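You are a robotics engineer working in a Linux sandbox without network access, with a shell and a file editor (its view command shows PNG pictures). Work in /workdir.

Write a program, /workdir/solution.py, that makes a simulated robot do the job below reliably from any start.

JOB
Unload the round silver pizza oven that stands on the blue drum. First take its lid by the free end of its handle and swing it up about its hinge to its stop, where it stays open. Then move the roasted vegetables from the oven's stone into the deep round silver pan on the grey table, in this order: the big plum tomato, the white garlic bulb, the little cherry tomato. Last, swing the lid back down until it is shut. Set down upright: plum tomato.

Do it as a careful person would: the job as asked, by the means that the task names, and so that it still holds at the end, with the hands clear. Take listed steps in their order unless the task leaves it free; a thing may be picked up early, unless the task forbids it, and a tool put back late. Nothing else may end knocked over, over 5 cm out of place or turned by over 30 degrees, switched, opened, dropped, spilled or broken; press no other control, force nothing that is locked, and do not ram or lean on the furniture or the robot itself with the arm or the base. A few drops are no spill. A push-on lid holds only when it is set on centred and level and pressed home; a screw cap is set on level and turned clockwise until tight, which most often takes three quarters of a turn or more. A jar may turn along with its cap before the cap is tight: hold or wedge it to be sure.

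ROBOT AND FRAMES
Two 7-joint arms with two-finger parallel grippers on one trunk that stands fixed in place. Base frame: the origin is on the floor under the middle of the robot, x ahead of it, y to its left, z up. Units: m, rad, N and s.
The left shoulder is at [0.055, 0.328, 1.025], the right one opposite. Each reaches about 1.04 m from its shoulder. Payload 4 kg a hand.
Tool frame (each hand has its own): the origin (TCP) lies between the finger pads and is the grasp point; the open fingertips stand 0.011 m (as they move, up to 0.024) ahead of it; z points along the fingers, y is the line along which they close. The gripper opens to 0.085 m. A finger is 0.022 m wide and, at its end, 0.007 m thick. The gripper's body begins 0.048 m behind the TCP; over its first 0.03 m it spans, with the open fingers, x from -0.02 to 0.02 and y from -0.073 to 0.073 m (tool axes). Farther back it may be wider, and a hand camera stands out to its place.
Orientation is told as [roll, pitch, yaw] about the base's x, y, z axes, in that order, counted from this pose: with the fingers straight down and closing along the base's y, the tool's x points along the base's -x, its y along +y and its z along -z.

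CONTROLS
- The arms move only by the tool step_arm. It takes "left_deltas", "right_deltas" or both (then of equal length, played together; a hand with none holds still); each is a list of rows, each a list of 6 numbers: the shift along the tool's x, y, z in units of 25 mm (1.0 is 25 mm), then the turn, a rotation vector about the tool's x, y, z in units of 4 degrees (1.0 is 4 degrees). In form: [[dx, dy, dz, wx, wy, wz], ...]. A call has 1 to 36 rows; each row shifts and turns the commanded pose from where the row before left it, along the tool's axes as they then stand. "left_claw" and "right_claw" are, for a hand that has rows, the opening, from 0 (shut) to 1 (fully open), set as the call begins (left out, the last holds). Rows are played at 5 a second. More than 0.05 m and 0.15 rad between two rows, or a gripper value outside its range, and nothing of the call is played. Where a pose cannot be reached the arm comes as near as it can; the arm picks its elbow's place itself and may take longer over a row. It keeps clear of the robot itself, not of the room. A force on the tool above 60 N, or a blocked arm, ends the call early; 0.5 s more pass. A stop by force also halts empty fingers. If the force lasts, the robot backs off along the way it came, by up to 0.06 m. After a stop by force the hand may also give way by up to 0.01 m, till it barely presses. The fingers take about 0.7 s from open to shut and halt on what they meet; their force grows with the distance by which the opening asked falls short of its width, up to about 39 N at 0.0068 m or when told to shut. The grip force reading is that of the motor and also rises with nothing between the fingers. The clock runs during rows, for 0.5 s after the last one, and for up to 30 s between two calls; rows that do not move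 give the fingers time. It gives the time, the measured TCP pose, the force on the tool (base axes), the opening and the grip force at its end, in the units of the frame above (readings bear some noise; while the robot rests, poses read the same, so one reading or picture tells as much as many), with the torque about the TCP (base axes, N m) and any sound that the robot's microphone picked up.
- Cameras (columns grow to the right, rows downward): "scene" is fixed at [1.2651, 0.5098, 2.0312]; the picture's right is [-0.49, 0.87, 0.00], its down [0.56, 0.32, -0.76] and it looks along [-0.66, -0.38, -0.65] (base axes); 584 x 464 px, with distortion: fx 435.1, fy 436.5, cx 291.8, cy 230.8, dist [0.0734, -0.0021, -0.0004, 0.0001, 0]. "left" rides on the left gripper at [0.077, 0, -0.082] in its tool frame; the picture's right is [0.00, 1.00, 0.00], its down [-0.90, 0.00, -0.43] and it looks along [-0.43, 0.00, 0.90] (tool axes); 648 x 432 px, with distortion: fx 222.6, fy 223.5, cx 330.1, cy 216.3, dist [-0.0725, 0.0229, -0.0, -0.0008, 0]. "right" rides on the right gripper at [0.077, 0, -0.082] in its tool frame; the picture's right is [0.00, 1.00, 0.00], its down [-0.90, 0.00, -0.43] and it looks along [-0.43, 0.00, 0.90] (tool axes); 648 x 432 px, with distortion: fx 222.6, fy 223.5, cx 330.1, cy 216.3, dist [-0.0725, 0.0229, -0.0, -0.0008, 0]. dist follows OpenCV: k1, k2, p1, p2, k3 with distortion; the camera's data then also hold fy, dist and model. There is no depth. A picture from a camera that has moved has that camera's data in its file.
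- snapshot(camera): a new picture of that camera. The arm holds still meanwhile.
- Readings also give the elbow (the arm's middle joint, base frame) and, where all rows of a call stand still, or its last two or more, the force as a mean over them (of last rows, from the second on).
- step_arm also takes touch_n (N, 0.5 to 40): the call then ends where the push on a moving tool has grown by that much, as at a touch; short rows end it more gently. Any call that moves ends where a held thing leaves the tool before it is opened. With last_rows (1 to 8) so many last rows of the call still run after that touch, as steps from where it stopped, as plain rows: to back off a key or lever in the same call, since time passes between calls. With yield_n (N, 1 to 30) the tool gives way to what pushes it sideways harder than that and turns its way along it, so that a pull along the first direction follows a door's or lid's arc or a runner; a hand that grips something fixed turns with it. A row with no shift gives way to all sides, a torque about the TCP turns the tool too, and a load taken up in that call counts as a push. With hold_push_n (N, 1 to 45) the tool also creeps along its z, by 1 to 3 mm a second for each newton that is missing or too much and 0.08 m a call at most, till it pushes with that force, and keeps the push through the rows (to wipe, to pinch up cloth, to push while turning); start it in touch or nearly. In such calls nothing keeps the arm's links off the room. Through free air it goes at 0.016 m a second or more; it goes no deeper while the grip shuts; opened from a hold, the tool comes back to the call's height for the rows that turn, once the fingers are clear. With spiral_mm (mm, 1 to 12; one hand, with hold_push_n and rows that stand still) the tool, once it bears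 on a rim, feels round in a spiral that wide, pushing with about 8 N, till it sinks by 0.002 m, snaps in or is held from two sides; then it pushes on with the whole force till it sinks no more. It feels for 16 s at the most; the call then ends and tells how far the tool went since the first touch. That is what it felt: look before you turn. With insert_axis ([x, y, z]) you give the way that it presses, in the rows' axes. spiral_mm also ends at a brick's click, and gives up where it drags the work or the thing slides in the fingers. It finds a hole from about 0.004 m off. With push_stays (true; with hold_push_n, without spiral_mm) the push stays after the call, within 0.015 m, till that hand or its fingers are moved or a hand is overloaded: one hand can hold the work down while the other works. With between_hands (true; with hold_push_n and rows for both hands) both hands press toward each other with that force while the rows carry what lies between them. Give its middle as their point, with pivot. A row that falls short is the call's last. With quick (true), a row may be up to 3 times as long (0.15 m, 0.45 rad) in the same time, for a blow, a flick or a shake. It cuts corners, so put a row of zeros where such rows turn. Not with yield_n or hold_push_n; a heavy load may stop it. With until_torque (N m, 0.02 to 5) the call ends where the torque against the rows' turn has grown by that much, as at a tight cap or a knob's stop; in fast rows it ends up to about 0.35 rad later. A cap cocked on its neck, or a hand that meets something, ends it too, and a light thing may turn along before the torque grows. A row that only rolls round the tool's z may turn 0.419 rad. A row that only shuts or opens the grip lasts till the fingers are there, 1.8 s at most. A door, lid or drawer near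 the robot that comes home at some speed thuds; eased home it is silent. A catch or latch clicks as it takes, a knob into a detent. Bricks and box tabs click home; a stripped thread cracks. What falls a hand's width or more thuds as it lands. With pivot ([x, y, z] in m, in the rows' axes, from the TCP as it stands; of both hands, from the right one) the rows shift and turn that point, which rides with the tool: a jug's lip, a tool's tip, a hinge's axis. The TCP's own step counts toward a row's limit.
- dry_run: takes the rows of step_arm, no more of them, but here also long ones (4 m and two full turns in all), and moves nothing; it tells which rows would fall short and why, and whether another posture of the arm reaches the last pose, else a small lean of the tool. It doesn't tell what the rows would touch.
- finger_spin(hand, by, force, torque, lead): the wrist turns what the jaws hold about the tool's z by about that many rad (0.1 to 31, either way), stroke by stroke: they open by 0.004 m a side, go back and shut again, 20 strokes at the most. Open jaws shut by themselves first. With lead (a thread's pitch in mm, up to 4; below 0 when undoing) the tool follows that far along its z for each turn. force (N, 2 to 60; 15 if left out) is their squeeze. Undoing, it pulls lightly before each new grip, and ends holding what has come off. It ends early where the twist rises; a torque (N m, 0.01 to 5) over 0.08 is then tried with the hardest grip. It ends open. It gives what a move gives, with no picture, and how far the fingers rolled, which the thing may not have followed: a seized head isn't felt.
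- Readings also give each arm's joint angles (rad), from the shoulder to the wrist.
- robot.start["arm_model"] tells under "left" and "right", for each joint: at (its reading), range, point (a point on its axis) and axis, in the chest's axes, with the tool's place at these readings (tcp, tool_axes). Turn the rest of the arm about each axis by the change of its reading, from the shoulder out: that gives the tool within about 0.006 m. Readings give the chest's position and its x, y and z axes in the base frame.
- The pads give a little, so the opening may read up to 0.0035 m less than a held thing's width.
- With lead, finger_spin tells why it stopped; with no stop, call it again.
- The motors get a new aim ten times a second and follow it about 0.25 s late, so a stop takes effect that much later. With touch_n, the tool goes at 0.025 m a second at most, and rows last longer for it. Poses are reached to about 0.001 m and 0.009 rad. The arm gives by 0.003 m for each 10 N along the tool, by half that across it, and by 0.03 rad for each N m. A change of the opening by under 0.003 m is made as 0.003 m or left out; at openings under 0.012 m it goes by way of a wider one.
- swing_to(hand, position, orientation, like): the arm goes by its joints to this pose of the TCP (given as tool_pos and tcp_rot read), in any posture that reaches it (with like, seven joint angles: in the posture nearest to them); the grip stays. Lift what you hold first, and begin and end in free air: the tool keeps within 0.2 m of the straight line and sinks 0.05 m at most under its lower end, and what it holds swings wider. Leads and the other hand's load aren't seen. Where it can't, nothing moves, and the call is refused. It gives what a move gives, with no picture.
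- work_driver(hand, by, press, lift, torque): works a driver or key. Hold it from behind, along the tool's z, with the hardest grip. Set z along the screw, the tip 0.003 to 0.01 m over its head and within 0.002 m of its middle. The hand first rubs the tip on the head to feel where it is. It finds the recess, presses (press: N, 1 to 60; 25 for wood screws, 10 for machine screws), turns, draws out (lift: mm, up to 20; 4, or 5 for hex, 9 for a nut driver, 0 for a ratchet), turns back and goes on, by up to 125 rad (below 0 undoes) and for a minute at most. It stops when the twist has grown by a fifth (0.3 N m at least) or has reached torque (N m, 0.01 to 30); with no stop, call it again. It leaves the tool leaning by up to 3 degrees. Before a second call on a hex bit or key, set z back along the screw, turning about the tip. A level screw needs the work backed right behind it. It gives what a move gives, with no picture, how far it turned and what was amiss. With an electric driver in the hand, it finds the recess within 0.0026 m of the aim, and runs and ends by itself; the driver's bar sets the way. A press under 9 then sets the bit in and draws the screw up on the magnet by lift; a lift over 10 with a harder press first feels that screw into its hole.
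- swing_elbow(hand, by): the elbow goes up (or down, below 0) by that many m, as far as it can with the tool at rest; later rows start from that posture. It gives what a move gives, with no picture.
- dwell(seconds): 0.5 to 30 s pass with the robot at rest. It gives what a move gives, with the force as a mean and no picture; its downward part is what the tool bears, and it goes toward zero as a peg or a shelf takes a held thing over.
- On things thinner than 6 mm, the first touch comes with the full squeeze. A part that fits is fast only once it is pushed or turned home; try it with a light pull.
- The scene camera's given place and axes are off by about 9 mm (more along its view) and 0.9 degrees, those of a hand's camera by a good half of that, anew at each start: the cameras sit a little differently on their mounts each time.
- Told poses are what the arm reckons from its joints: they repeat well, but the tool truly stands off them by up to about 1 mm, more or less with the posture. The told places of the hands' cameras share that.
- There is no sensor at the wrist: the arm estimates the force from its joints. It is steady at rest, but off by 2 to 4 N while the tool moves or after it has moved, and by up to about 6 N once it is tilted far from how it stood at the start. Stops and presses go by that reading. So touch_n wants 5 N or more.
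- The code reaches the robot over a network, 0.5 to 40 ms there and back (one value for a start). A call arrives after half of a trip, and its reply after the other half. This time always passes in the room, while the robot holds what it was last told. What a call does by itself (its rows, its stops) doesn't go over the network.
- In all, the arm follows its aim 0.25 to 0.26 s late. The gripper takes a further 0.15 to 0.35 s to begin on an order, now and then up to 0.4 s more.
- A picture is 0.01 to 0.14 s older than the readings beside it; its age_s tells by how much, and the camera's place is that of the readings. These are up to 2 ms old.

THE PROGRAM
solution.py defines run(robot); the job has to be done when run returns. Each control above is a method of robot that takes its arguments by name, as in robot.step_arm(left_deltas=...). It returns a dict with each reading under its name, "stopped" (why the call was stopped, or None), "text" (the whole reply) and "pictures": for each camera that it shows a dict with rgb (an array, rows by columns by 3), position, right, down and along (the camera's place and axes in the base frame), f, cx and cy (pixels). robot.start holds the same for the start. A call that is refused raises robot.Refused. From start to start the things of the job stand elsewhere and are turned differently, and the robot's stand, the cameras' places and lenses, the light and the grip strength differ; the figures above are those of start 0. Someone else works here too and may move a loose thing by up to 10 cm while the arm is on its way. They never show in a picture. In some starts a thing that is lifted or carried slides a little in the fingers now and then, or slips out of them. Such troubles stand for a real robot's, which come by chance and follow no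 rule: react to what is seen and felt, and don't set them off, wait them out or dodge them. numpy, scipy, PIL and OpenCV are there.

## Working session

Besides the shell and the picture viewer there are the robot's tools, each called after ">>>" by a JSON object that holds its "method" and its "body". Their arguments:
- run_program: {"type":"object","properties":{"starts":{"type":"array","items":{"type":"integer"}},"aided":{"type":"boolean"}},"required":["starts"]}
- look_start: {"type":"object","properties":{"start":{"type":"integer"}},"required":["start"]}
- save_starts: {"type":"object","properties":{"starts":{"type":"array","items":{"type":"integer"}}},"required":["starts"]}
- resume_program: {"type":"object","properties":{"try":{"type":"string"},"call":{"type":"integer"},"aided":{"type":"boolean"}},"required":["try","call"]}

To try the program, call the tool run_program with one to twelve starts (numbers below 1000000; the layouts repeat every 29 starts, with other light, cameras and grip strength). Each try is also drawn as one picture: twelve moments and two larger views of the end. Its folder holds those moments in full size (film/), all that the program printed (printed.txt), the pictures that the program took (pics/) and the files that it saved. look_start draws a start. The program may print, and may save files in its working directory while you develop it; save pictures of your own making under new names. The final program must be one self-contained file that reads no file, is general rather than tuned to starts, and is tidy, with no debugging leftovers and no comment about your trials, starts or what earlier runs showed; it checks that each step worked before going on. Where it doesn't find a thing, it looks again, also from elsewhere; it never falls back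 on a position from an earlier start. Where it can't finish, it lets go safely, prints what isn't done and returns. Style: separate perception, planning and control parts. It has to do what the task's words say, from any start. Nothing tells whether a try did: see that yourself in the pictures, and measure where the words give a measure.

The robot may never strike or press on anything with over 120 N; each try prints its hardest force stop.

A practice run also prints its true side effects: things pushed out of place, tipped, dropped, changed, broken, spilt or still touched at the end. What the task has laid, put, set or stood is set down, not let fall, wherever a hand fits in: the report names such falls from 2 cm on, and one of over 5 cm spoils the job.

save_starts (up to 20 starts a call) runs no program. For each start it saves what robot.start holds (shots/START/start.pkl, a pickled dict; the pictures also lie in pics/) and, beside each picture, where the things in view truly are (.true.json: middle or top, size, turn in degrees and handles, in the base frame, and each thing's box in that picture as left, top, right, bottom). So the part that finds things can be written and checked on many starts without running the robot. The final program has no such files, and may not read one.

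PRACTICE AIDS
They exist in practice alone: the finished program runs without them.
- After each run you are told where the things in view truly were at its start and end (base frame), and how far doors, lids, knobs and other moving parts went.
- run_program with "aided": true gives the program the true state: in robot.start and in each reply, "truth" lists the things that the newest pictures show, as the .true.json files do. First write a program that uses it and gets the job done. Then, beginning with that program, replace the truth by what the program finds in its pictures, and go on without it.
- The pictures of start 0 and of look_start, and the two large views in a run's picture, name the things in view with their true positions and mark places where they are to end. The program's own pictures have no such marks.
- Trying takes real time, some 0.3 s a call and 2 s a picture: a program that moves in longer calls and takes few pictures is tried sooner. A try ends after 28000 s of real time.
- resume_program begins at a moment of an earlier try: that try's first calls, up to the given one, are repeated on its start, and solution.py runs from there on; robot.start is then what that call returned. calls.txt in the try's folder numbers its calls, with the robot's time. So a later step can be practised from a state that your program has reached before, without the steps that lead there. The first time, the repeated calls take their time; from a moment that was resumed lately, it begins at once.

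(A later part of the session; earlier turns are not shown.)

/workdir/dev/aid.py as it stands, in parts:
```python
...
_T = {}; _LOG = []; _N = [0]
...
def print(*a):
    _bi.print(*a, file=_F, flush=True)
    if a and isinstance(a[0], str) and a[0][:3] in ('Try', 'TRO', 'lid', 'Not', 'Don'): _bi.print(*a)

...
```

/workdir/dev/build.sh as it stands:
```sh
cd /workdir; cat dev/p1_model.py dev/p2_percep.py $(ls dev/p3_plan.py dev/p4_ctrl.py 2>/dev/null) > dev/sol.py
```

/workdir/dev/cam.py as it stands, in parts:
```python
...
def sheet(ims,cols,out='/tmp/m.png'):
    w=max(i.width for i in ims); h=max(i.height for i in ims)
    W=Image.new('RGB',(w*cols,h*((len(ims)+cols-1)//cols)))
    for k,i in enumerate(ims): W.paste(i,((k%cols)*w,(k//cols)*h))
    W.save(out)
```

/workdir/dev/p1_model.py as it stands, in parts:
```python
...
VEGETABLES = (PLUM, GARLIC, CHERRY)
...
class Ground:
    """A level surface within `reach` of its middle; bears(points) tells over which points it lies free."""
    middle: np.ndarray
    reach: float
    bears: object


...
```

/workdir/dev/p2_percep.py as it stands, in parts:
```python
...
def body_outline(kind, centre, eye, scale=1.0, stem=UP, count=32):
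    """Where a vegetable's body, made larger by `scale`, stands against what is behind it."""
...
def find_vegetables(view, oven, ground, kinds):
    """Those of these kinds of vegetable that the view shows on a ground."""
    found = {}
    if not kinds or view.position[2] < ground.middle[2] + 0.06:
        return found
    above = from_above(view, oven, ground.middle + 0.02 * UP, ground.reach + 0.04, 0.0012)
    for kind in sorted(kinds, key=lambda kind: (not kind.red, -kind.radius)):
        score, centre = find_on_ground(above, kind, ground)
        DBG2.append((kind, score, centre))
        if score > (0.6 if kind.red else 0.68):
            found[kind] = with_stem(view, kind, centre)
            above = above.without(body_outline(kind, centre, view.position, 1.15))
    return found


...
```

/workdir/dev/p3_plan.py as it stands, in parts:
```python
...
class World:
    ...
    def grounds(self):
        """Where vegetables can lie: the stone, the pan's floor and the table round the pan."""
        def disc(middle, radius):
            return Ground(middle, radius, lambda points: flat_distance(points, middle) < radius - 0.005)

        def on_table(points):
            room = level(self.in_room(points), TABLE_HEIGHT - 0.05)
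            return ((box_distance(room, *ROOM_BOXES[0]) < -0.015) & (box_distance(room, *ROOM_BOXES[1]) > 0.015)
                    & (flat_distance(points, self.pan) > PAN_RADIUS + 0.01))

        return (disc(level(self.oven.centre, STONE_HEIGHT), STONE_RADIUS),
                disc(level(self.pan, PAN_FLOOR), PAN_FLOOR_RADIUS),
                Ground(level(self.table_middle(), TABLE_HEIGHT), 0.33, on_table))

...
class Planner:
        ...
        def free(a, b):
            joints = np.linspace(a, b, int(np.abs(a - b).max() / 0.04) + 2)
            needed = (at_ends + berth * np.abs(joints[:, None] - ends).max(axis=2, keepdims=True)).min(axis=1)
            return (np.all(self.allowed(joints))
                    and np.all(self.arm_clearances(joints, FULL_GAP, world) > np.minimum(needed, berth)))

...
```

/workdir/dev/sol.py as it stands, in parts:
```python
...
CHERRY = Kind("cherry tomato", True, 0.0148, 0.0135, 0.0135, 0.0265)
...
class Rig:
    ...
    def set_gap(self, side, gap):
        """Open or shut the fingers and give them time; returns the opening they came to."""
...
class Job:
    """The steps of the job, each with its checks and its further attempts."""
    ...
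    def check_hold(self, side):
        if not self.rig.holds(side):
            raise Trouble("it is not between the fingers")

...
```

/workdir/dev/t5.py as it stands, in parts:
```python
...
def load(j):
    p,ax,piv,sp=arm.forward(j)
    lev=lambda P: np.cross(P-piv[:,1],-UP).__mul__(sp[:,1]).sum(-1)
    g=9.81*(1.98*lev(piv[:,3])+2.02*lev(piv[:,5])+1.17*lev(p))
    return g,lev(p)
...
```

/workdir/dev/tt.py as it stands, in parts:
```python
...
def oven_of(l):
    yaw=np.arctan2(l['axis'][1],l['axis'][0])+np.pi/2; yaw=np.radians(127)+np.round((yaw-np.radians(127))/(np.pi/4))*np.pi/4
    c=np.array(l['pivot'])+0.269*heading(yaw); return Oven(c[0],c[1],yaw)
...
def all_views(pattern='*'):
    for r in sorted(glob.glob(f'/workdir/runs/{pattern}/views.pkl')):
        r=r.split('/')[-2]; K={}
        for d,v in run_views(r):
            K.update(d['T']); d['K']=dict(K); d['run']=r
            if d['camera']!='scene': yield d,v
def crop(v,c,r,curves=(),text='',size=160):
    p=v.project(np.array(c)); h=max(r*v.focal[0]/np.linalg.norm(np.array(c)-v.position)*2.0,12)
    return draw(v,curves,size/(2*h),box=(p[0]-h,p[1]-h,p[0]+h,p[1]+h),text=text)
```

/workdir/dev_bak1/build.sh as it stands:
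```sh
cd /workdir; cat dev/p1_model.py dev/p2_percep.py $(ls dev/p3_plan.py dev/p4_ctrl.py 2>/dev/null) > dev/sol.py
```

```bash
cd /workdir/dev; python3 - <<'E'
def sub(f,a,b):
    s=open(f).read(); assert s.count(a)==1,(f,a,s.count(a)); open(f,'w').write(s.replace(a,b))
sub('p1_model.py','''    """A level surface within `reach` of its middle; bears(points) tells over which points it lies free."""
    middle: np.ndarray
    reach: float
    bears: object
''','''    """A level surface within `reach` of its middle; bears(points) tells under which points it lies free."""
    middle: np.ndarray
    reach: float
    bears: object
    clutter: float = 0.0    # by how much a likeness has to be better here to be believed
''')
sub('p2_percep.py','if score > (0.6 if kind.red else 0.68):','if score > (0.6 if kind.red else 0.68 + ground.clutter):')
sub('p3_plan.py','0.33, on_table))','0.33, on_table, clutter=0.15))')
E
sh build.sh; cat > /tmp/a.py <<'E'
import sys; sys.path.insert(0,'/workdir/dev')
from tt import *
for r in sorted(glob.glob('/workdir/runs/*/views.pkl')):
    L=pickle.load(open(r,'rb')); K={}
    for d in L:
        for t in d.get('truth') or []:
            if t['name'] in [k.name for k in VEGETABLES]+['deep pizza pan']:
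                c=np.array(t['centre']); h=K.setdefault(t['name'],[])
                if not h or np.linalg.norm(h[-1][1]-c)>.008: h.append((d['n'],c))
    o=[oven_of(t) for d in L for t in d.get('truth') or [] if t['name']=='pizza oven lid']
    if not o: continue
    print(r.split('/')[-2], ' '.join(f"{k[:4]}:{len(h)}" for k,h in K.items()), [ (k[:4],((h[0][1]-o[0].centre)@o[0].axes)[:2].round(2).tolist(), [n for n,c in h if 1.05<c[2]<1.075]) for k,h in K.items() if k!='deep pizza pan'])
E
python3 /tmp/a.py
```

```text
007_start0 deep:1 plum:5 garl:5 cher:3 [('plum', [0.07, -0.15], [44]), ('garl', [-0.02, -0.04], [44]), ('cher', [-0.03, 0.1], [47, 96])]
015_start0 deep:1 plum:5 garl:5 cher:5 [('plum', [0.07, -0.15], [41]), ('garl', [-0.02, -0.04], [44]), ('cher', [-0.03, 0.1], [44])]
015_start1 deep:1 plum:5 garl:5 cher:5 [('plum', [0.0, -0.09], [44]), ('garl', [-0.03, 0.05], [44]), ('cher', [0.13, -0.04], [44])]
015_start26 deep:1 cher:5 plum:5 garl:5 [('cher', [-0.06, 0.02], [43]), ('plum', [0.05, 0.13], [51]), ('garl', [0.08, 0.04], [51])]
015_start3 deep:1 []
015_start7 deep:1 plum:5 garl:5 cher:5 [('plum', [-0.02, -0.17], [43]), ('garl', [0.14, -0.03], [43]), ('cher', [-0.0, 0.18], [46])]
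015_start9 deep:1 plum:5 cher:5 garl:5 [('plum', [0.02, -0.12], [41]), ('cher', [0.01, -0.03], [41]), ('garl', [0.05, 0.14], [48])]
018_start3 deep:1 []
018_start32 deep:1 []
018_start9 deep:1 plum:1 garl:1 cher:1 [('plum', [0.02, -0.12], [41]), ('garl', [0.05, 0.14], [41]), ('cher', [0.01, -0.03], [41])]
019_start32 deep:1 plum:4 garl:4 cher:4 [('plum', [0.08, -0.1], [56]), ('garl', [-0.07, -0.08], [58]), ('cher', [0.02, -0.13], [58])]
019_start4 deep:1 garl:4 plum:4 cher:4 [('garl', [0.09, -0.12], [44]), ('plum', [0.05, 0.13], [46]), ('cher', [-0.11, -0.08], [46])]
020_start2 deep:1 plum:4 cher:4 garl:4 [('plum', [-0.09, -0.04], [45]), ('cher', [0.09, -0.05], [45]), ('garl', [-0.04, 0.07], [47])]
020_start5 deep:1 garl:4 cher:4 plum:4 [('garl', [0.16, 0.02], [42]), ('cher', [-0.09, -0.05], [42]), ('plum', [-0.03, 0.04], [45])]
021_start10 deep:1 plum:4 garl:1 cher:4 [('plum', [-0.1, -0.01], [42]), ('garl', [0.02, 0.18], [42]), ('cher', [0.08, 0.09], [42])]
021_start5 deep:1 garl:4 plum:4 cher:4 [('garl', [0.16, 0.02], [41]), ('plum', [-0.03, 0.04], [43]), ('cher', [-0.09, -0.05], [43])]
021_start6 deep:1 garl:4 cher:4 plum:4 [('garl', [0.18, -0.02], [40]), ('cher', [-0.05, -0.06], [40]), ('plum', [-0.13, 0.04], [42])]
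021_start8 deep:1 plum:4 garl:4 cher:4 [('plum', [0.02, -0.05], [46]), ('garl', [-0.1, -0.09], [46]), ('cher', [0.01, 0.07], [49])]
```

```bash
cd /workdir; cat > dev/inject.py <<'E'

# ---- development only: deliberate slips ----
_slipped = set()
def _slip(job, side, kind):
    _slipped.add(kind); print('TROUBLE injected slip', kind.name)
    job.rig.set_gap(side, kind.opening); job.rig.set_gap(side, kind.grip)
def _early(kind):
    return (kind is CHERRY) != (abs(_T['deep pizza pan']['centre'][0] - 0.65) < 0.002)
_pick = Job.pick_up
def _p(self, kind):
    plan = _pick(self, kind)
    if kind not in _slipped and _early(kind): _slip(self, plan.side, kind); self.check_hold(plan.side)
    return plan
Job.pick_up = _p
_inspect = Job.inspect
def _in(self, side, kind, offset):
    if kind not in _slipped: _slip(self, side, kind)
    return _inspect(self, side, kind, offset)
Job.inspect = _in
E
cat dev/sol.py dev/aid.py dev/inject.py > solution.py
```

```text
(no output)
```

>>> {"method": "run_program", "body": {"starts": [10,11], "aided": true}}

```text
start 10: the program ran to its end; ended at 351 s after 191 calls; force stops 0; side effects: none; picture: runs/022_start10/film.png
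truly, at the start (base frame, m): pizza oven lid middle [0.665, -0.239, 1.183], turned to -0.0 degrees (shut 0.0, open 58.0); deep pizza pan middle [0.65, 0.22, 0.92], turned -61.0 degrees; oven thermometer needle middle [0.453, -0.126, 0.928], turned to 13.0 degrees (shut 0.0, open 250.0); slicer carriage middle [0.684, 0.514, 1.09], slid to 0.0 (shut 0.0, open 0.13); oven gas knob middle [0.582, -0.611, 0.949], turned to -0.0 degrees (shut 0.0, open 180.0); slicer gauge plate middle [0.63, 0.633, 1.069], slid to 0.0 (shut 0.0, open 0.008); slicer food pusher middle [0.714, 0.583, 1.102], slid to -0.0 (shut 0.0, open 0.15); crumpled paper towel middle [0.665, -0.518, 0.872], its own corners [[0.614, -0.485, 0.869], [0.607, -0.536, 0.869], [0.715, -0.552, 0.869], [0.723, -0.501, 0.868]], 99% lying open; slicer thickness knob middle [0.615, 0.693, 1.011], turned to 0.0 degrees (shut 0.0, open 180.0)
truly, at the end (base frame, m): pizza oven lid middle [0.665, -0.239, 1.183], turned to -0.0 degrees (shut 0.0, open 58.0); plum tomato middle [0.636, 0.186, 0.933]; deep pizza pan middle [0.65, 0.22, 0.92], turned -61.0 degrees; garlic bulb middle [0.553, 0.235, 0.935], turned -97.0 degrees; cherry tomato middle [0.639, 0.275, 0.923], turned 70.0 degrees
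truly, parts that move: pizza oven lid turns from 0 (shut) to 58 (open) degrees: -0 at the start, -0 to 58 on the way, -0 at the end; oven thermometer needle turns from 0 (shut) to 250 (open) degrees: 13 at the start, 13 to 13 on the way, 13 at the end; slicer carriage slides from 0 (shut) to 130 (open) mm: 0 at the start, 0 to 0 on the way, 0 at the end; oven gas knob turns from 0 (shut) to 180 (open) degrees: -0 at the start, -0 to -0 on the way, -0 at the end; slicer gauge plate slides from 0 (shut) to 8 (open) mm: 0 at the start, 0 to 0 on the way, 0 at the end; slicer food pusher slides from 0 (shut) to 150 (open) mm: -0 at the start, -0 to -0 on the way, -0 at the end; slicer thickness knob turns from 0 (shut) to 180 (open) degrees: 0 at the start, 0 to 0 on the way, 0 at the end; oven igniter key slides from 0 (shut) to 3 (open) mm: -0 at the start, -0 to -0 on the way, -0 at the end
TROUBLE injected slip plum tomato
Trying the plum tomato again: it is not between the fingers
TROUBLE injected slip garlic bulb
Trying the garlic bulb again: it is not between the fingers
TROUBLE injected slip cherry tomato
Trying the cherry tomato again: it is not between the fingers
Done: the vegetables are in the pan and the lid is shut.

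start 11: the program ran to its end; ended at 457 s after 242 calls; force stops 0; side effects: cherry tomato broken; plum tomato was dropped, not set down; picture: runs/022_start11/film.png
truly, at the start (base frame, m): pizza oven lid middle [0.615, -0.189, 1.183], turned to -0.0 degrees (shut 0.0, open 58.0); deep pizza pan middle [0.596, 0.27, 0.92], turned -154.0 degrees; oven gas knob middle [0.532, -0.561, 0.949], turned to -0.0 degrees (shut 0.0, open 180.0); crumpled paper towel middle [0.615, -0.468, 0.872], its own corners [[0.564, -0.435, 0.869], [0.557, -0.486, 0.869], [0.665, -0.502, 0.869], [0.673, -0.451, 0.868]], 99% lying open; slicer carriage middle [0.634, 0.564, 1.09], slid to 0.0 (shut 0.0, open 0.13); slicer gauge plate middle [0.58, 0.683, 1.069], slid to 0.0 (shut 0.0, open 0.008); slicer food pusher middle [0.664, 0.633, 1.102], slid to -0.0 (shut 0.0, open 0.15)
truly, at the end (base frame, m): pizza oven lid middle [0.615, -0.189, 1.183], turned to -0.0 degrees (shut 0.0, open 58.0); plum tomato middle [0.568, 0.248, 0.933]; deep pizza pan middle [0.596, 0.27, 0.92], turned -154.0 degrees; garlic bulb middle [0.627, 0.328, 0.935], turned 36.0 degrees; cherry tomato middle [0.546, 0.181, 0.922], turned 76.0 degrees; extractor pull cord middle [-0.31, -0.56, 1.412], slid to -0.0 (shut 0.0, open 0.012); slicer gauge plate middle [0.58, 0.683, 1.069], slid to 0.0 (shut 0.0, open 0.008)
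truly, parts that move: pizza oven lid turns from 0 (shut) to 58 (open) degrees: -0 at the start, -0 to 58 on the way, -0 at the end; oven gas knob turns from 0 (shut) to 180 (open) degrees: -0 at the start, -0 to -0 on the way, -0 at the end; slicer carriage slides from 0 (shut) to 130 (open) mm: 0 at the start, 0 to 0 on the way, 0 at the end; slicer gauge plate slides from 0 (shut) to 8 (open) mm: 0 at the start, 0 to 0 on the way, 0 at the end; slicer food pusher slides from 0 (shut) to 150 (open) mm: -0 at the start, -0 to -0 on the way, -0 at the end; oven igniter key slides from 0 (shut) to 3 (open) mm: -0 at the start, -0 to -0 on the way, -0 at the end; slicer thickness knob turns from 0 (shut) to 180 (open) degrees: 0 at the start, 0 to 0 on the way, 0 at the end; extractor pull cord slides from 0 (shut) to 12 (open) mm: -0 at the start, -0 to -0 on the way, -0 at the end
TROUBLE injected slip plum tomato
Trying the plum tomato again: it is not between the fingers
TROUBLE injected slip garlic bulb
Trying the garlic bulb again: it is not between the fingers
TROUBLE injected slip cherry tomato
Trying the cherry tomato again: it is not between the fingers
Trying the cherry tomato again: it is not between the fingers
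Trying the cherry tomato again: it is not between the fingers
Done: the vegetables are in the pan and the lid is shut.
```

```bash
cd /workdir; grep -vE "swing right|swing left|find_pan| 0.0s" runs/022_start11/log.txt | sed -n '/to the plum/,$p' | cut -c1-210 | awk '/swing the lid/{exit} {print}' | grep -vE "PLAN|snap" | sed 's/ true \[\[/ T[[/' | head -150
```

```text
    find_vegetables plum 1.00 [-0.3  0.1  0. ] lean 1/0 | cher 0.02 | garl 0.43 T[[0.765, -0.182, 1.068], [0.531, -0.102, 1.07], [0.698, -0.26, 1.058]] 0.3s
50 step_arm right 3  p [ 0.739 -0.182  1.109] lag [-0.3 -0.4 -0.8] F [ 2.9  0.7 -0.4] gap 0.0772 0.0 lift 14.6 t 100.3   
51 step_arm right 10  p [ 0.763 -0.181  1.069] lag [ 0.1 -0.5  1.1] F [ 2.1 -1.2 -2.7] gap 0.0772 0.0 lift 12.2 t 102.9   
    find_vegetables plum 1.00 [-0.3 -0.4  0. ] lean 3/0 | cher 0.00 | garl 0.38 T[[0.765, -0.182, 1.068], [0.531, -0.102, 1.07], [0.698, -0.26, 1.058]] 0.2s
53 step_arm right 3 0.4823529411764706 p [ 0.763 -0.181  1.07 ] lag [ 0.1 -0.4  0.8] F [ 2.4 -0.5 -2.1] gap 0.0425 7.2 lift 12.2 t 105.0   
55 step_arm right 5  p [ 0.763 -0.183  1.14 ] lag [0.1 0.7 0.1] F [ 1.   0.1 -0.7] gap 0.0425 7.9 lift 11.8 t 107.5   
56 step_arm right 15  p [0.57  0.216 1.141] lag [-0.4 -0.1 -0.3] F [ 2.9 -1.4 -1.8] gap 0.0425 7.3 lift 8.2 t 111.8   
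TROUBLE injected slip plum tomato
57 step_arm right 3 0.9058823529411764 p [0.569 0.216 1.14 ] lag [0.9 0.3 0.6] F [ 0.1 -1.2 -1.3] gap 0.0772 0.1 lift 8.3 t 114.3   
58 step_arm right 3 0.4823529411764706 p [0.569 0.216 1.14 ] lag [0.7 0.5 0.3] F [ 0.1 -1.  -1. ] gap 0.0412 0.1 lift 8.3 t 116.0   
Trying the plum tomato again: it is not between the fingers
59 step_arm right 3 0.8964705882352941 p [0.569 0.216 1.14 ] lag [0.7 0.5 0.4] F [ 0.  -1.  -1.1] gap 0.0763 0.0 lift 8.3 t 117.8   
60 step_arm right 6  p [0.527 0.195 1.211] lag [ 0.2 -0.1  0.5] F [ 1.5 -1.8 -0.7] gap 0.0763 0.2 lift 11.5 t 119.5   
62 step_arm right 3 1.0 p [ 0.659 -0.113  1.229] lag [-131.2  307.3  -17.8] F [ 3.  -0.9 -2. ] gap 0.0851 0.1 lift 15.3 t 124.8   
    find_vegetables plum 0.30 | cher 0.74 [-0.   2.4 -0.5] | garl 0.50 T[[0.569, 0.216, 0.933], [0.531, -0.102, 1.07], [0.698, -0.26, 1.058]] 0.4s
    find_vegetables plum 0.00 T[[0.569, 0.216, 0.933], [0.531, -0.102, 1.07], [0.698, -0.26, 1.058]] 0.1s
    find_vegetables plum 0.00 T[[0.569, 0.216, 0.933], [0.531, -0.102, 1.07], [0.698, -0.26, 1.058]] 0.3s
    find_vegetables plum -inf | cher -inf | garl -inf T[[0.569, 0.216, 0.933], [0.531, -0.102, 1.07], [0.698, -0.26, 1.058]] 0.1s
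    find_vegetables plum 1.00 [-1.1  1.3  0. ] lean 2/7 T[[0.569, 0.216, 0.933], [0.531, -0.102, 1.07], [0.698, -0.26, 1.058]] 0.1s
67 step_arm right 3 0.9058823529411764 p [0.542 0.191 1.012] lag [-14.7   3.8 198.8] F [ 1.7 -0.5 -1.6] gap 0.0772 0.0 lift 10.5 t 135.3   
    find_vegetables cher -inf | garl -inf T[[0.569, 0.216, 0.933], [0.531, -0.102, 1.07], [0.698, -0.26, 1.058]] 0.1s
    find_vegetables plum 1.00 [-1.6  0.1  0. ] lean 1/7 T[[0.569, 0.216, 0.933], [0.531, -0.102, 1.07], [0.698, -0.26, 1.058]] 0.1s
69 step_arm right 3  p [0.553 0.202 0.977] lag [ 0.6 -0.6 -0.2] F [ 2.  -0.3 -1.6] gap 0.0772 0.0 lift 9.0 t 136.8   
70 step_arm right 10  p [0.567 0.215 0.936] lag [-0.7  0.1 -0.1] F [ 0.8 -0.8 -1.8] gap 0.0772 0.0 lift 7.3 t 139.4   
    find_vegetables plum 0.97 [-2.6 -1.1  0. ] lean 2/7 T[[0.569, 0.216, 0.933], [0.531, -0.102, 1.07], [0.698, -0.26, 1.058]] 0.1s
72 step_arm right 3 0.4823529411764706 p [0.567 0.215 0.936] lag [-0.5  0.2 -0.5] F [ 1.6 -0.5  0.9] gap 0.0428 6.7 lift 7.4 t 142.1   
74 step_arm right 7  p [0.566 0.215 1.033] lag [ 0.5 -0.2 -0.4] F [ 2.9 -1.4 -2.2] gap 0.0428 6.5 lift 7.5 t 145.1   
75 step_arm right 2  p [0.562 0.248 1.032] lag [0.  0.8 0.8] F [ 2.8 -2.7 -2. ] gap 0.0428 6.2 lift 5.8 t 146.2   
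    find_vegetables cher -inf | garl -inf T[[0.564, 0.248, 1.029], [0.531, -0.102, 1.07], [0.698, -0.26, 1.058]] 0.1s
77 step_arm right 4  p [0.567 0.247 0.961] lag [-0.6  0.3 -0.5] F [ 1.3 -2.  -1. ] gap 0.0428 5.9 lift 5.6 t 148.2   
79 step_arm right 7  p [0.566 0.248 0.936] lag [ 0.7 -0.2  0.4] F [0.7 0.8 0.7] gap 0.0428 6.5 lift 5.5 t 150.3   
80 step_arm right 3 0.9058823529411764 p [0.566 0.248 0.936] lag [ 0.7 -0.1  0.4] F [0.8 0.6 0.3] gap 0.0776 0.0 lift 5.5 t 152.1   
81 step_arm right 6  p [0.539 0.224 1.012] lag [-0.3 -0.6  0.8] F [ 4.  -1.6 -1.6] gap 0.0776 0.1 lift 8.4 t 153.8   
    find_vegetables cher -inf | garl -inf T[[0.568, 0.248, 0.933], [0.531, -0.102, 1.07], [0.698, -0.26, 1.058]] 0.1s
    find_vegetables plum 1.00 [-0.3 -0.8  0. ] lean 4/7 T[[0.568, 0.248, 0.933], [0.531, -0.102, 1.07], [0.698, -0.26, 1.058]] 0.1s
    find_vegetables cher 0.01 | garl 1.40 [-2.3  1.3 -0.5] T[[0.568, 0.248, 0.933], [0.531, -0.102, 1.07], [0.698, -0.26, 1.058]] 0.3s
    find_vegetables plum 0.74 [0.9 6.1 0. ] lean 8/7 T[[0.568, 0.248, 0.933], [0.531, -0.102, 1.07], [0.698, -0.26, 1.058]] 0.1s
94 step_arm left 3  p [ 0.514 -0.09   1.112] lag [-0.3 -0.6 -0.3] F [0.5 1.8 0.9] gap 0.0851 0.1 lift 20.2 t 187.6   
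95 step_arm left 10  p [ 0.526 -0.1    1.07 ] lag [ 0.4  0.7 -0.7] F [-0.7  0.6 -0.2] gap 0.0851 0.1 lift 18.5 t 190.1   
    find_vegetables cher 0.00 | garl 1.46 [-2.3  1.3 -0.5] T[[0.568, 0.248, 0.933], [0.531, -0.102, 1.07], [0.698, -0.26, 1.058]] 0.3s
    find_vegetables plum 0.04 T[[0.568, 0.248, 0.933], [0.531, -0.102, 1.07], [0.698, -0.26, 1.058]] 0.1s
97 step_arm left 3 0.4235294117647058 p [ 0.526 -0.1    1.07 ] lag [ 0.3  0.5 -1. ] F [-1.   1.5  0.1] gap 0.0547 27.2 lift 18.6 t 192.4   
99 step_arm left 5  p [ 0.525 -0.1    1.139] lag [ 1.1  0.5 -0.2] F [-0.1  0.4 -2.2] gap 0.0547 26.1 lift 17.3 t 195.1   
100 step_arm left 12  p [0.658 0.229 1.138] lag [ 0.6 -1.   0.9] F [-0.9  0.8 -1.9] gap 0.0547 26.6 lift 18.5 t 198.8   
TROUBLE injected slip garlic bulb
101 step_arm left 3 0.9999999999999999 p [0.658 0.229 1.138] lag [ 0.6 -1.2  0.9] F [ 0.6  1.  -2.1] gap 0.0851 0.0 lift 18.5 t 201.2   
102 step_arm left 3 0.4235294117647058 p [0.658 0.229 1.138] lag [ 0.6 -1.3  0.9] F [ 0.6  1.  -2.1] gap 0.036 0.1 lift 18.5 t 203.0   
Trying the garlic bulb again: it is not between the fingers
103 step_arm left 3 0.8352941176470589 p [0.658 0.229 1.138] lag [ 0.6 -1.3  0.9] F [ 0.6  0.9 -2.1] gap 0.0713 0.0 lift 18.5 t 204.7   
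104 step_arm left 6  p [0.637 0.245 1.219] lag [-0.2  0.5  0.2] F [-1.6  0.4 -1.4] gap 0.0713 0.1 lift 19.6 t 206.4   
106 step_arm left 3 1.0 p [0.51  0.043 1.224] lag [126.2 202.9  -5.4] F [ 0.1  0.6 -1.4] gap 0.0851 0.1 lift 31.7 t 210.8   
    find_vegetables cher 0.72 [-4.3  6.7 -0.5] | garl 0.43 T[[0.568, 0.248, 0.933], [0.666, 0.249, 0.935], [0.698, -0.26, 1.058]] 0.4s
    find_vegetables plum 0.61 [1.4 2.5 0. ] lean 5/7 | garl 0.62 T[[0.568, 0.248, 0.933], [0.666, 0.249, 0.935], [0.698, -0.26, 1.058]] 0.2s
    find_vegetables garl 0.57 T[[0.568, 0.248, 0.933], [0.666, 0.249, 0.935], [0.698, -0.26, 1.058]] 0.4s
    find_vegetables cher 0.00 | garl 0.21 T[[0.568, 0.248, 0.933], [0.666, 0.249, 0.935], [0.698, -0.26, 1.058]] 0.2s
    find_vegetables plum 1.00 [-1.1  2.5  0. ] lean 2/7 | garl 0.96 [-0.7  1.4 -0.5] T[[0.568, 0.248, 0.933], [0.666, 0.249, 0.935], [0.698, -0.26, 1.058]] 0.2s
    find_vegetables cher -inf T[[0.568, 0.248, 0.933], [0.666, 0.249, 0.935], [0.698, -0.26, 1.058]] 0.1s
    find_vegetables plum 0.91 [-2.7  1.7  0. ] lean 0/7 | garl 1.14 [-1.1  2.3 -0.5] T[[0.568, 0.248, 0.933], [0.666, 0.249, 0.935], [0.698, -0.26, 1.058]] 0.2s
112 step_arm left 4  p [0.656 0.251 0.978] lag [-0.3  0.   0.2] F [-1.9  0.3 -1.5] gap 0.0848 0.0 lift 18.9 t 222.2   
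113 step_arm left 9  p [0.664 0.251 0.933] lag [ 0.   0.1 -0.1] F [ 0.5 -0.6  1.4] gap 0.0848 0.1 lift 17.8 t 224.6   
    find_vegetables plum 0.17 | garl 0.90 [-0.4  0.1 -0.5] T[[0.568, 0.248, 0.933], [0.666, 0.249, 0.935], [0.698, -0.26, 1.058]] 0.2s
115 step_arm left 3 0.4235294117647058 p [0.663 0.251 0.934] lag [ 0.1 -0.  -0.5] F [ 0.4 -1.1  1.6] gap 0.0556 26.7 lift 17.8 t 226.7   
117 step_arm left 7  p [0.663 0.252 1.031] lag [ 0.2 -0.4 -0.4] F [ 1.  -1.  -2.3] gap 0.0556 26.7 lift 17.4 t 229.8   
118 step_arm left 3  p [0.632 0.327 1.029] lag [-0.7  1.1  1.3] F [-1.6 -0.5 -0.9] gap 0.0556 27.3 lift 23.8 t 231.0   
    find_held garl [ 3.2 -3.4  2.5] slid [ 0.5  3.6 -0.2] [0.31] 0.1s
    find_vegetables cher -inf T[[0.568, 0.248, 0.933], [0.634, 0.328, 1.03], [0.698, -0.26, 1.058]] 0.1s
    find_vegetables plum 0.00 T[[0.568, 0.248, 0.933], [0.634, 0.328, 1.03], [0.698, -0.26, 1.058]] 0.1s
120 step_arm left 4  p [0.626 0.327 0.958] lag [-0.2 -1.1  0.1] F [ 1.2 -1.6  0.2] gap 0.0556 26.3 lift 24.7 t 233.2   
    find_held garl [ -1.8  -2.7 -11.5] slid [ 0.8  2.7 -0.2] [0.42] 0.1s
    find_vegetables plum 0.00 T[[0.568, 0.248, 0.933], [0.629, 0.327, 0.959], [0.698, -0.26, 1.058]] 0.1s
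122 step_arm left 4  p [0.626 0.326 0.947] lag [ 0.2  1.  -5.4] F [-1.7  1.2 -1.3] gap 0.0556 26.7 lift 24.6 t 235.1 stopped in row 4 (left hand): the force on the tool changed by as much  
123 step_arm left 3 0.9999999999999999 p [0.626 0.326 0.947] lag [0.1 0.  0. ] F [-1.8  1.2 -0.8] gap 0.0851 0.1 lift 24.6 t 236.8   
124 step_arm left 6  p [0.611 0.326 1.032] lag [ 0.6 -0.3 -0.7] F [-1.4  1.2 -0.7] gap 0.0851 0.1 lift 27.9 t 238.6   
    find_vegetables cher -inf T[[0.568, 0.248, 0.933], [0.627, 0.328, 0.935], [0.698, -0.26, 1.058]] 0.1s
    find_vegetables plum 0.69 [-0.5  3.3  0. ] lean 0/7 | garl 1.14 [-3.4  0.5 -0.5] T[[0.568, 0.248, 0.933], [0.627, 0.328, 0.935], [0.698, -0.26, 1.058]] 0.2s
128 step_arm left 3 0.7011764705882353 p [ 0.643 -0.202  1.127] lag [-31.4 527.7 -95.9] F [ 0.6  0.2 -1.2] gap 0.0592 0.1 lift 10.3 t 248.0   
    find_vegetables cher 0.83 [-1.6  3.  -0.5] T[[0.568, 0.248, 0.933], [0.627, 0.328, 0.935], [0.698, -0.26, 1.058]] 0.2s
    find_vegetables plum -inf | garl -inf T[[0.568, 0.248, 0.933], [0.627, 0.328, 0.935], [0.698, -0.26, 1.058]] 0.1s
130 step_arm left 4  p [ 0.667 -0.227  1.1  ] lag [ 0.1 -0.2  0.8] F [ 0.5  0.5 -0.1] gap 0.0592 0.1 lift 7.1 t 249.7   
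131 step_arm left 9  p [ 0.691 -0.251  1.071] lag [-0.5 -0.  -0.3] F [-1.4 -0.2  0.3] gap 0.0592 0.0 lift 4.4 t 252.1   
    find_vegetables cher 0.95 [-0.5  2.4 -0.5] T[[0.568, 0.248, 0.933], [0.627, 0.328, 0.935], [0.698, -0.26, 1.058]] 0.1s
    find_vegetables plum -inf | garl -inf T[[0.568, 0.248, 0.933], [0.627, 0.328, 0.935], [0.698, -0.26, 1.058]] 0.1s
133 step_arm left 3 0.3117647058823529 p [ 0.691 -0.251  1.071] lag [-0.3  0.1 -0.9] F [-1.3 -0.2  0.7] gap 0.0284 3.9 lift 4.5 t 254.2   
135 step_arm left 5  p [ 0.691 -0.251  1.14 ] lag [-0.4 -0.2  0.7] F [-0.3  0.6 -1.5] gap 0.0284 4.3 lift 4.0 t 256.9   
TROUBLE injected slip cherry tomato
136 step_arm left 3 0.7011764705882353 p [ 0.691 -0.251  1.14 ] lag [-0.3 -0.1  0.7] F [-0.4  0.7 -1.3] gap 0.0599 0.1 lift 4.0 t 258.5   
137 step_arm left 3 0.3117647058823529 p [ 0.691 -0.251  1.14 ] lag [-0.3 -0.1  0.7] F [-0.4  0.6 -1.4] gap 0.0268 0.1 lift 4.0 t 260.0   
Trying the cherry tomato again: it is not between the fingers
138 step_arm left 3 0.7270588235294118 p [ 0.691 -0.251  1.14 ] lag [-0.3 -0.1  0.7] F [-0.4  0.7 -1.3] gap 0.0619 0.0 lift 4.0 t 261.8   
139 step_arm left 6  p [ 0.646 -0.206  1.197] lag [ 1.   0.7 -0.4] F [ 0.3 -1.6 -1. ] gap 0.0619 0.2 lift 8.9 t 263.5   
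141 step_arm left 3 1.0 p [ 0.606 -0.155  1.223] lag [ 40.8 -50.2 -27. ] F [-0.9  0.8 -0.7] gap 0.0848 0.1 lift 13.2 t 266.9   
    find_vegetables cher 0.66 [1.3 1.7 0.5] T[[0.568, 0.248, 0.933], [0.627, 0.328, 0.935], [0.748, -0.263, 1.057]] 0.2s
    find_vegetables plum -inf | garl -inf T[[0.568, 0.248, 0.933], [0.627, 0.328, 0.935], [0.748, -0.263, 1.057]] 0.1s
153 step_arm right 3 0.7011764705882353 p [ 0.708 -0.247  1.147] lag [-169.7  470.8 -134.5] F [ 2.7 -0.3 -2.3] gap 0.0596 0.0 lift 15.8 t 301.2   
    find_vegetables cher 0.94 [0.2 0.6 0.5] T[[0.568, 0.248, 0.933], [0.627, 0.328, 0.935], [0.748, -0.263, 1.057]] 0.2s
    find_vegetables plum -inf | garl -inf T[[0.568, 0.248, 0.933], [0.627, 0.328, 0.935], [0.748, -0.263, 1.057]] 0.1s
155 step_arm right 3  p [ 0.724 -0.255  1.111] lag [0.8 0.8 0.5] F [ 4.7 -0.1 -1.4] gap 0.0596 0.0 lift 14.4 t 302.8   
156 step_arm right 9  p [ 0.746 -0.261  1.072] lag [-0.7 -0.4 -0.2] F [ 3.6 -0.6 -0.6] gap 0.0596 0.0 lift 12.4 t 305.1   
    find_vegetables cher 0.96 [-0.4  0.6  0.5] T[[0.568, 0.248, 0.933], [0.627, 0.328, 0.935], [0.748, -0.263, 1.057]] 0.2s
    find_vegetables plum -inf | garl -inf T[[0.568, 0.248, 0.933], [0.627, 0.328, 0.935], [0.748, -0.263, 1.057]] 0.1s
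158 step_arm right 3 0.3117647058823529 p [ 0.745 -0.261  1.073] lag [-0.6 -0.7 -0.4] F [ 3.1  0.  -0.9] gap 0.0295 0.0 lift 12.5 t 308.0 stopped in row 3 (right hand): the held thing left the tool; the comma  
160 step_arm right 3 0.7011764705882353 p [ 0.745 -0.261  1.073] lag [-0.6 -0.7 -0.4] F [ 3.1  0.  -0.9] gap 0.0596 0.0 lift 12.5 t 310.7   
161 step_arm right 3 0.28823529411764703 p [ 0.745 -0.261  1.073] lag [-0.6 -0.7 -0.6] F [ 3.1  0.1 -1. ] gap 0.0275 0.1 lift 12.5 t 312.9 stopped in row 3 (right hand): the held thing left the tool; the comma 
Trying the cherry tomato again: it is not between the fingers
163 step_arm right 3 0.7035294117647058 p [ 0.745 -0.26   1.073] lag [-0.6 -0.8 -0.6] F [ 3.2  0.1 -0.9] gap 0.0599 0.1 lift 12.5 t 315.5   
164 step_arm right 6  p [ 0.708 -0.248  1.149] lag [ 0.2 -0.2 -0.7] F [ 1.9 -1.9 -2.1] gap 0.0599 0.1 lift 15.8 t 317.2   
167 step_arm right 3 1.0 p [ 0.62  -0.207  1.267] lag [  87.7  -40.7 -119.2] F [ 2.2 -1.3 -1.5] gap 0.0848 0.0 lift 27.0 t 324.8   
    find_vegetables cher 0.84 [0.3 0.7 0.5] T[[0.568, 0.248, 0.933], [0.627, 0.328, 0.935], [0.749, -0.262, 1.057]] 0.2s
    find_vegetables plum 0.09 | garl 0.35 T[[0.568, 0.248, 0.933], [0.627, 0.328, 0.935], [0.749, -0.262, 1.057]] 0.2s
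170 step_arm right 3 0.7011764705882353 p [ 0.706 -0.233  1.142] lag [  1.9 -15.3   5.8] F [ 3.  -0.5 -0.9] gap 0.0599 0.0 lift 14.5 t 332.9   
    find_vegetables cher 0.93 [0.2 0.7 0.5] T[[0.568, 0.248, 0.933], [0.627, 0.328, 0.935], [0.749, -0.262, 1.057]] 0.2s
    find_vegetables plum -inf | garl -inf T[[0.568, 0.248, 0.933], [0.627, 0.328, 0.935], [0.749, -0.262, 1.057]] 0.1s
172 step_arm right 3  p [ 0.725 -0.245  1.11 ] lag [-0.2  0.1 -0.1] F [ 2.2 -1.7 -1.1] gap 0.0599 0.0 lift 13.0 t 334.5   
173 step_arm right 9  p [ 0.746 -0.259  1.073] lag [-0.3  0.1 -0.8] F [ 4.1 -0.5 -1.5] gap 0.0599 0.1 lift 11.4 t 336.8   
    find_vegetables cher 0.92 [-0.3  0.7  0.5] T[[0.568, 0.248, 0.933], [0.627, 0.328, 0.935], [0.749, -0.262, 1.057]] 0.1s
    find_vegetables plum -inf | garl -inf T[[0.568, 0.248, 0.933], [0.627, 0.328, 0.935], [0.749, -0.262, 1.057]] 0.1s
175 step_arm right 3 0.3117647058823529 p [ 0.746 -0.258  1.073] lag [-0.2 -0.3 -0.8] F [ 4.1 -0.4 -1.6] gap 0.0268 0.1 lift 11.4 t 339.0   
176 step_arm right 3 0.7011764705882353 p [ 0.746 -0.258  1.073] lag [-0.2 -0.3 -0.8] F [ 4.1 -0.5 -1.7] gap 0.0599 0.0 lift 11.4 t 340.7   
177 step_arm right 3 0.28823529411764703 p [ 0.746 -0.258  1.073] lag [-0.2 -0.3 -0.8] F [ 4.1 -0.6 -1.6] gap 0.0252 0.5 lift 11.4 t 342.5   
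Trying the cherry tomato again: it is not between the fingers
178 step_arm right 3 0.7082352941176471 p [ 0.746 -0.258  1.073] lag [-0.2 -0.4 -0.8] F [ 4.  -0.5 -1.6] gap 0.0599 0.1 lift 11.4 t 344.2   
179 step_arm right 6  p [ 0.707 -0.232  1.144] lag [ 0.1 -0.3 -0.3] F [ 3.6 -1.8 -1.6] gap 0.0599 0.1 lift 14.3 t 345.9   
181 step_arm right 3 1.0 p [ 0.615 -0.21   1.264] lag [  91.5  -21.6 -119.9] F [ 2.  -0.6 -2. ] gap 0.0851 0.1 lift 26.5 t 349.5   
    find_vegetables cher 0.83 [0.8 1.3 0.5] T[[0.568, 0.248, 0.933], [0.627, 0.328, 0.935], [0.749, -0.262, 1.057]] 0.2s
    find_vegetables plum -inf | garl -inf T[[0.568, 0.248, 0.933], [0.627, 0.328, 0.935], [0.749, -0.262, 1.057]] 0.1s
184 step_arm right 3 0.7011764705882353 p [ 0.701 -0.236  1.141] lag [5.9 4.3 2.4] F [ 3.7 -0.2 -0.2] gap 0.0599 0.1 lift 16.8 t 357.3   
    find_vegetables cher 0.91 [0.2 0.8 0.5] T[[0.568, 0.248, 0.933], [0.627, 0.328, 0.935], [0.749, -0.262, 1.057]] 0.2s
    find_vegetables plum -inf | garl -inf T[[0.568, 0.248, 0.933], [0.627, 0.328, 0.935], [0.749, -0.262, 1.057]] 0.1s
186 step_arm right 4  p [ 0.721 -0.248  1.109] lag [-0.1  0.2  0.1] F [ 2.4 -1.1 -1.5] gap 0.0599 0.1 lift 15.0 t 359.1   
187 step_arm right 9  p [ 0.745 -0.26   1.072] lag [ 0.   0.7 -0.2] F [ 2.5 -1.7 -1.5] gap 0.0599 0.1 lift 13.1 t 361.8   
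    find_vegetables cher 0.93 [-0.3  0.7  0.5] T[[0.568, 0.248, 0.933], [0.627, 0.328, 0.935], [0.749, -0.262, 1.057]] 0.1s
    find_vegetables plum -inf | garl -inf T[[0.568, 0.248, 0.933], [0.627, 0.328, 0.935], [0.749, -0.262, 1.057]] 0.1s
189 step_arm right 3 0.3117647058823529 p [ 0.744 -0.259  1.071] lag [0.2 0.5 0.5] F [ 2.3 -2.4 -2.2] gap 0.0272 0.0 lift 13.1 t 363.9   
190 step_arm right 3 0.7011764705882353 p [ 0.744 -0.259  1.071] lag [0.2 0.5 0.5] F [ 2.4 -2.4 -2.2] gap 0.0599 0.1 lift 13.1 t 365.7   
191 step_arm right 3 0.28823529411764703 p [ 0.744 -0.259  1.071] lag [0.1 0.5 0.5] F [ 2.5 -2.4 -2.1] gap 0.0248 1.6 lift 13.1 t 367.4   
192 step_arm right 5  p [ 0.745 -0.258  1.142] lag [-0.2 -0.6 -0.1] F [ 2.9 -1.1 -2. ] gap 0.0248 1.4 lift 12.9 t 368.9   
193 step_arm right 16  p [0.653 0.191 1.143] lag [-2.4  1.3 -0.8] F [ 3.7 -1.5 -2.2] gap 0.0248 1.0 lift 6.0 t 373.4   
    find_held cher [-1.3 -0.1 -2.2] slid [ 0.1 -1.1 -0.3] [0.84] 0.1s
    find_vegetables plum 0.00 | garl 1.02 [-3.   2.8 -0.5] T[[0.568, 0.248, 0.933], [0.627, 0.328, 0.935], [0.657, 0.192, 1.128]] 0.2s
195 step_arm right 13  p [0.541 0.179 0.961] lag [ 1.3 -1.2  0.8] F [ 1.5 -1.6 -0.1] gap 0.0248 1.2 lift 14.0 t 377.5   
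    find_held cher [-2.3  0.5 -3.5] slid [ 1.1 -1.5  0.3] [0.87] 0.1s
    find_vegetables plum 0.95 [-2.   2.1  0. ] lean 3/7 | garl 0.82 [-4.3 -4.5 -0.5] T[[0.568, 0.248, 0.933], [0.627, 0.328, 0.935], [0.546, 0.18, 0.947]] 0.2s
197 step_arm right 6  p [0.541 0.178 0.938] lag [-0.8  0.8 -0.2] F [ 2.2 -2.  -1.8] gap 0.0248 1.0 lift 13.6 t 379.8   
198 step_arm right 3 0.7011764705882353 p [0.541 0.179 0.937] lag [-0.8 -0.2  0.7] F [ 2.8 -1.3 -1.9] gap 0.0596 0.1 lift 13.5 t 382.0   
199 step_arm right 6  p [0.501 0.151 1.006] lag [0.1 1.2 0.4] F [ 2.  -0.9 -1.7] gap 0.0596 0.1 lift 20.1 t 383.8   
    find_vegetables plum 0.95 [-1.8  1.1  0. ] lean 1/7 | cher 0.89 [-0.9  0.4  0.5] | garl 0.88 [-4.3 -4.  -0.5] T[[0.568, 0.248, 0.933], [0.627, 0.328, 0.935], [0.546, 0.181, 0.922]] 0.3s
202 step_arm right 3 1.0 p [0.503 0.178 1.082] lag [ -2.6 -26.  -75.8] F [ 1.7 -0.6 -0.9] gap 0.0851 0.0 lift 21.7 t 387.5   
    find_vegetables plum 0.97 [-0.3  1.3  0. ] lean 4/7 | cher 0.92 [-1.4  0.2  0.5] | garl 0.90 [-4.4 -0.4 -0.5] T[[0.568, 0.248, 0.933], [0.627, 0.328, 0.935], [0.546, 0.181, 0.922]] 0.3s
206 step_arm right 3 0.7764705882352941 p [ 0.588 -0.068  1.566] lag [ -86.9  220.3 -559.3] F [ 2.5 -3.  -1.4] gap 0.0664 0.0 lift 36.1 t 398.7   
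```

View /workdir/runs/022_start11/film.png

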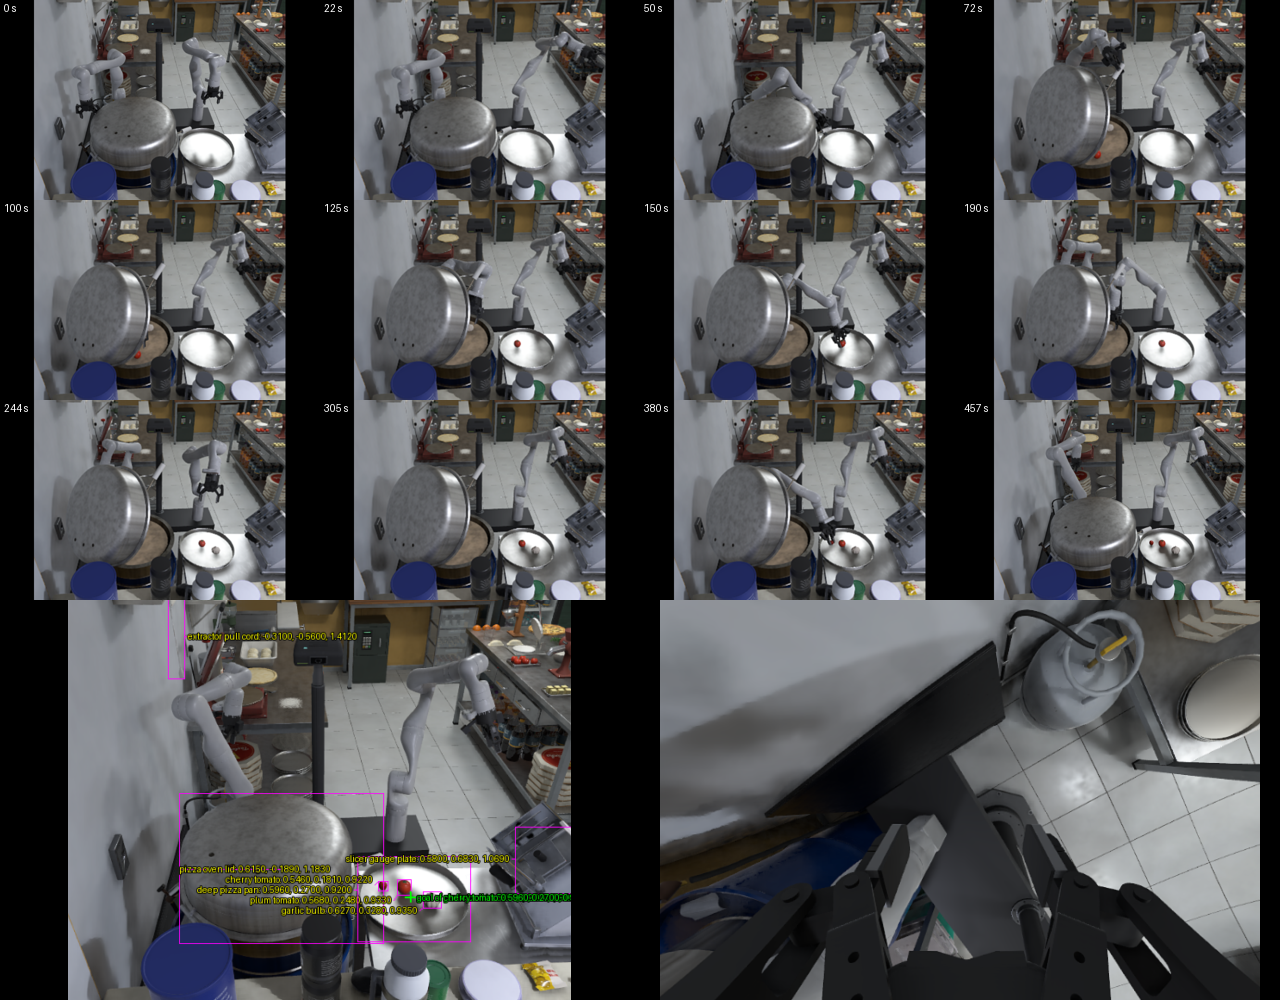

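```bash
cd /workdir; cat > /tmp/b.py <<'E'
import sys; sys.path.insert(0,'/workdir/dev')
from tt import *
ims=[]
for d,v in all_views('022_start11'):
    if d['n'] in (132,154,157,171,174,188,194,200):
        t=d['K']['cherry tomato']; c=np.array(t['centre']); print(d['n'],t)
        ims.append(crop(v,c,0.02,[(body_outline(CHERRY,c,v.position),'yellow')],str(d['n']),size=300))
sheet(ims,4)
E
python3 /tmp/b.py; grep -E "^(157|158|159|160|161|162) " runs/022_start11/calls.txt; grep -E -A12 "0.31176" runs/022_start10/log.txt | grep -E "step_arm|cher" | cut -c1-200
```

```text
132 {'name': 'cherry tomato', 'centre': [0.698, -0.26, 1.058], 'size': [0.03, 0.03, 0.027], 'yaw': 160.0, 'tilt': 0, 'foot_top_z': [1.044, 1.071]}
154 {'name': 'cherry tomato', 'centre': [0.748, -0.263, 1.057], 'size': [0.03, 0.03, 0.027], 'yaw': 17.0, 'tilt': 175, 'foot_top_z': [1.042, 1.072]}
157 {'name': 'cherry tomato', 'centre': [0.748, -0.263, 1.057], 'size': [0.03, 0.03, 0.027], 'yaw': 17.0, 'tilt': 175, 'foot_top_z': [1.042, 1.072]}
171 {'name': 'cherry tomato', 'centre': [0.749, -0.262, 1.057], 'size': [0.03, 0.03, 0.027], 'yaw': 16.0, 'tilt': 175, 'foot_top_z': [1.042, 1.072]}
174 {'name': 'cherry tomato', 'centre': [0.749, -0.262, 1.057], 'size': [0.03, 0.03, 0.027], 'yaw': 16.0, 'tilt': 175, 'foot_top_z': [1.042, 1.072]}
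188 {'name': 'cherry tomato', 'centre': [0.749, -0.262, 1.057], 'size': [0.03, 0.03, 0.027], 'yaw': 16.0, 'tilt': 175, 'foot_top_z': [1.042, 1.072]}
194 {'name': 'cherry tomato', 'centre': [0.657, 0.192, 1.128], 'size': [0.03, 0.03, 0.027], 'yaw': 76.0, 'tilt': 174, 'foot_top_z': [1.112, 1.143]}
200 {'name': 'cherry tomato', 'centre': [0.546, 0.181, 0.922], 'size': [0.03, 0.03, 0.027], 'yaw': 76.0, 'tilt': 175, 'foot_top_z': [0.907, 0.937]}
157 305.1 s snapshot
158 308.0 s step_arm
159 309.0 s dwell
160 310.7 s step_arm
161 312.9 s step_arm
162 313.9 s dwell
121 step_arm right 3 0.3117647058823529 p [ 0.54  -0.236  1.072] lag [ 0.5 -0.4 -0.3] F [-1.2 -0.6  2.4] gap 0.0285 4.8 lift 63.4 t 223.8   
123 step_arm right 5  p [ 0.541 -0.236  1.143] lag [-0.9  0.2 -0.4] F [-1.5  0.6 -1. ] gap 0.0285 4.8 lift 64.1 t 226.4   
124 step_arm right 13  p [0.575 0.146 1.141] lag [ 1.4 -0.8  1.3] F [-1.  -1.4 -0.2] gap 0.0285 4.9 lift 11.3 t 229.7   
TROUBLE injected slip cherry tomato
125 step_arm right 3 0.7011764705882353 p [0.575 0.145 1.141] lag [ 1.6 -0.3  1.5] F [-2.1  0.   1. ] gap 0.0596 0.0 lift 11.4 t 231.2   
126 step_arm right 3 0.3117647058823529 p [0.575 0.145 1.141] lag [ 1.6 -0.3  1.5] F [-1.8 -0.1  1.1] gap 0.0263 0.0 lift 11.4 t 233.0   
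Trying the cherry tomato again: it is not between the fingers
127 step_arm right 3 0.7211764705882353 p [0.575 0.145 1.141] lag [ 1.6 -0.3  1.5] F [-2.1 -0.2  0.9] gap 0.0614 0.1 lift 11.4 t 234.7   
128 step_arm right 6  p [0.543 0.128 1.218] lag [-0.4  0.4  0. ] F [-1.7  0.  -0.4] gap 0.0614 0.1 lift 13.6 t 236.4   
130 step_arm right 3 1.0 p [ 0.472 -0.204  1.282] lag [ 70.1 332.5 -64.4] F [-2.2  0.1  0.8] gap 0.0851 0.0 lift 62.7 t 240.8   
    find_vegetables cher 0.00 true [[0.636, 0.186, 0.933], [0.553, 0.235, 0.935], [0.618, 0.08, 0.923]] 0.2s
    find_vegetables plum 0.29 | cher 0.94 [ 2.6  5.  -0.5] | garl 0.38 true [[0.636, 0.186, 0.933], [0.553, 0.235, 0.935], [0.618, 0.08, 0.923]] 0.2s
141 step_arm left 3 0.3117647058823529 p [0.617 0.079 0.936] lag [ 0.6  0.3 -0.1] F [ 1.3  2.7 -2.8] gap 0.0289 6.2 lift 12.4 t 263.2   
143 step_arm left 7  p [0.618 0.078 1.034] lag [ 0.1  0.5 -0.5] F [ 0.2  2.3 -2.4] gap 0.0289 6.1 lift 12.4 t 266.1   
144 step_arm left 15  p [0.635 0.281 1.033] lag [ 0.6 -0.4  0. ] F [ 1.   1.5 -2.7] gap 0.0289 5.7 lift 21.0 t 269.6   
    find_held cher [-0.9  0.3  2.7] slid [-3.1  2.8  0.5] [0.7] 0.1s
146 step_arm left 4  p [0.64  0.275 0.959] lag [0.4 0.3 0.6] F [ 0.   2.  -0.6] gap 0.0289 5.6 lift 20.2 t 271.8   
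    find_held cher [-0.9  0.7  2.7] slid [-3.1  1.7  0.2] [0.73] 0.1s
```

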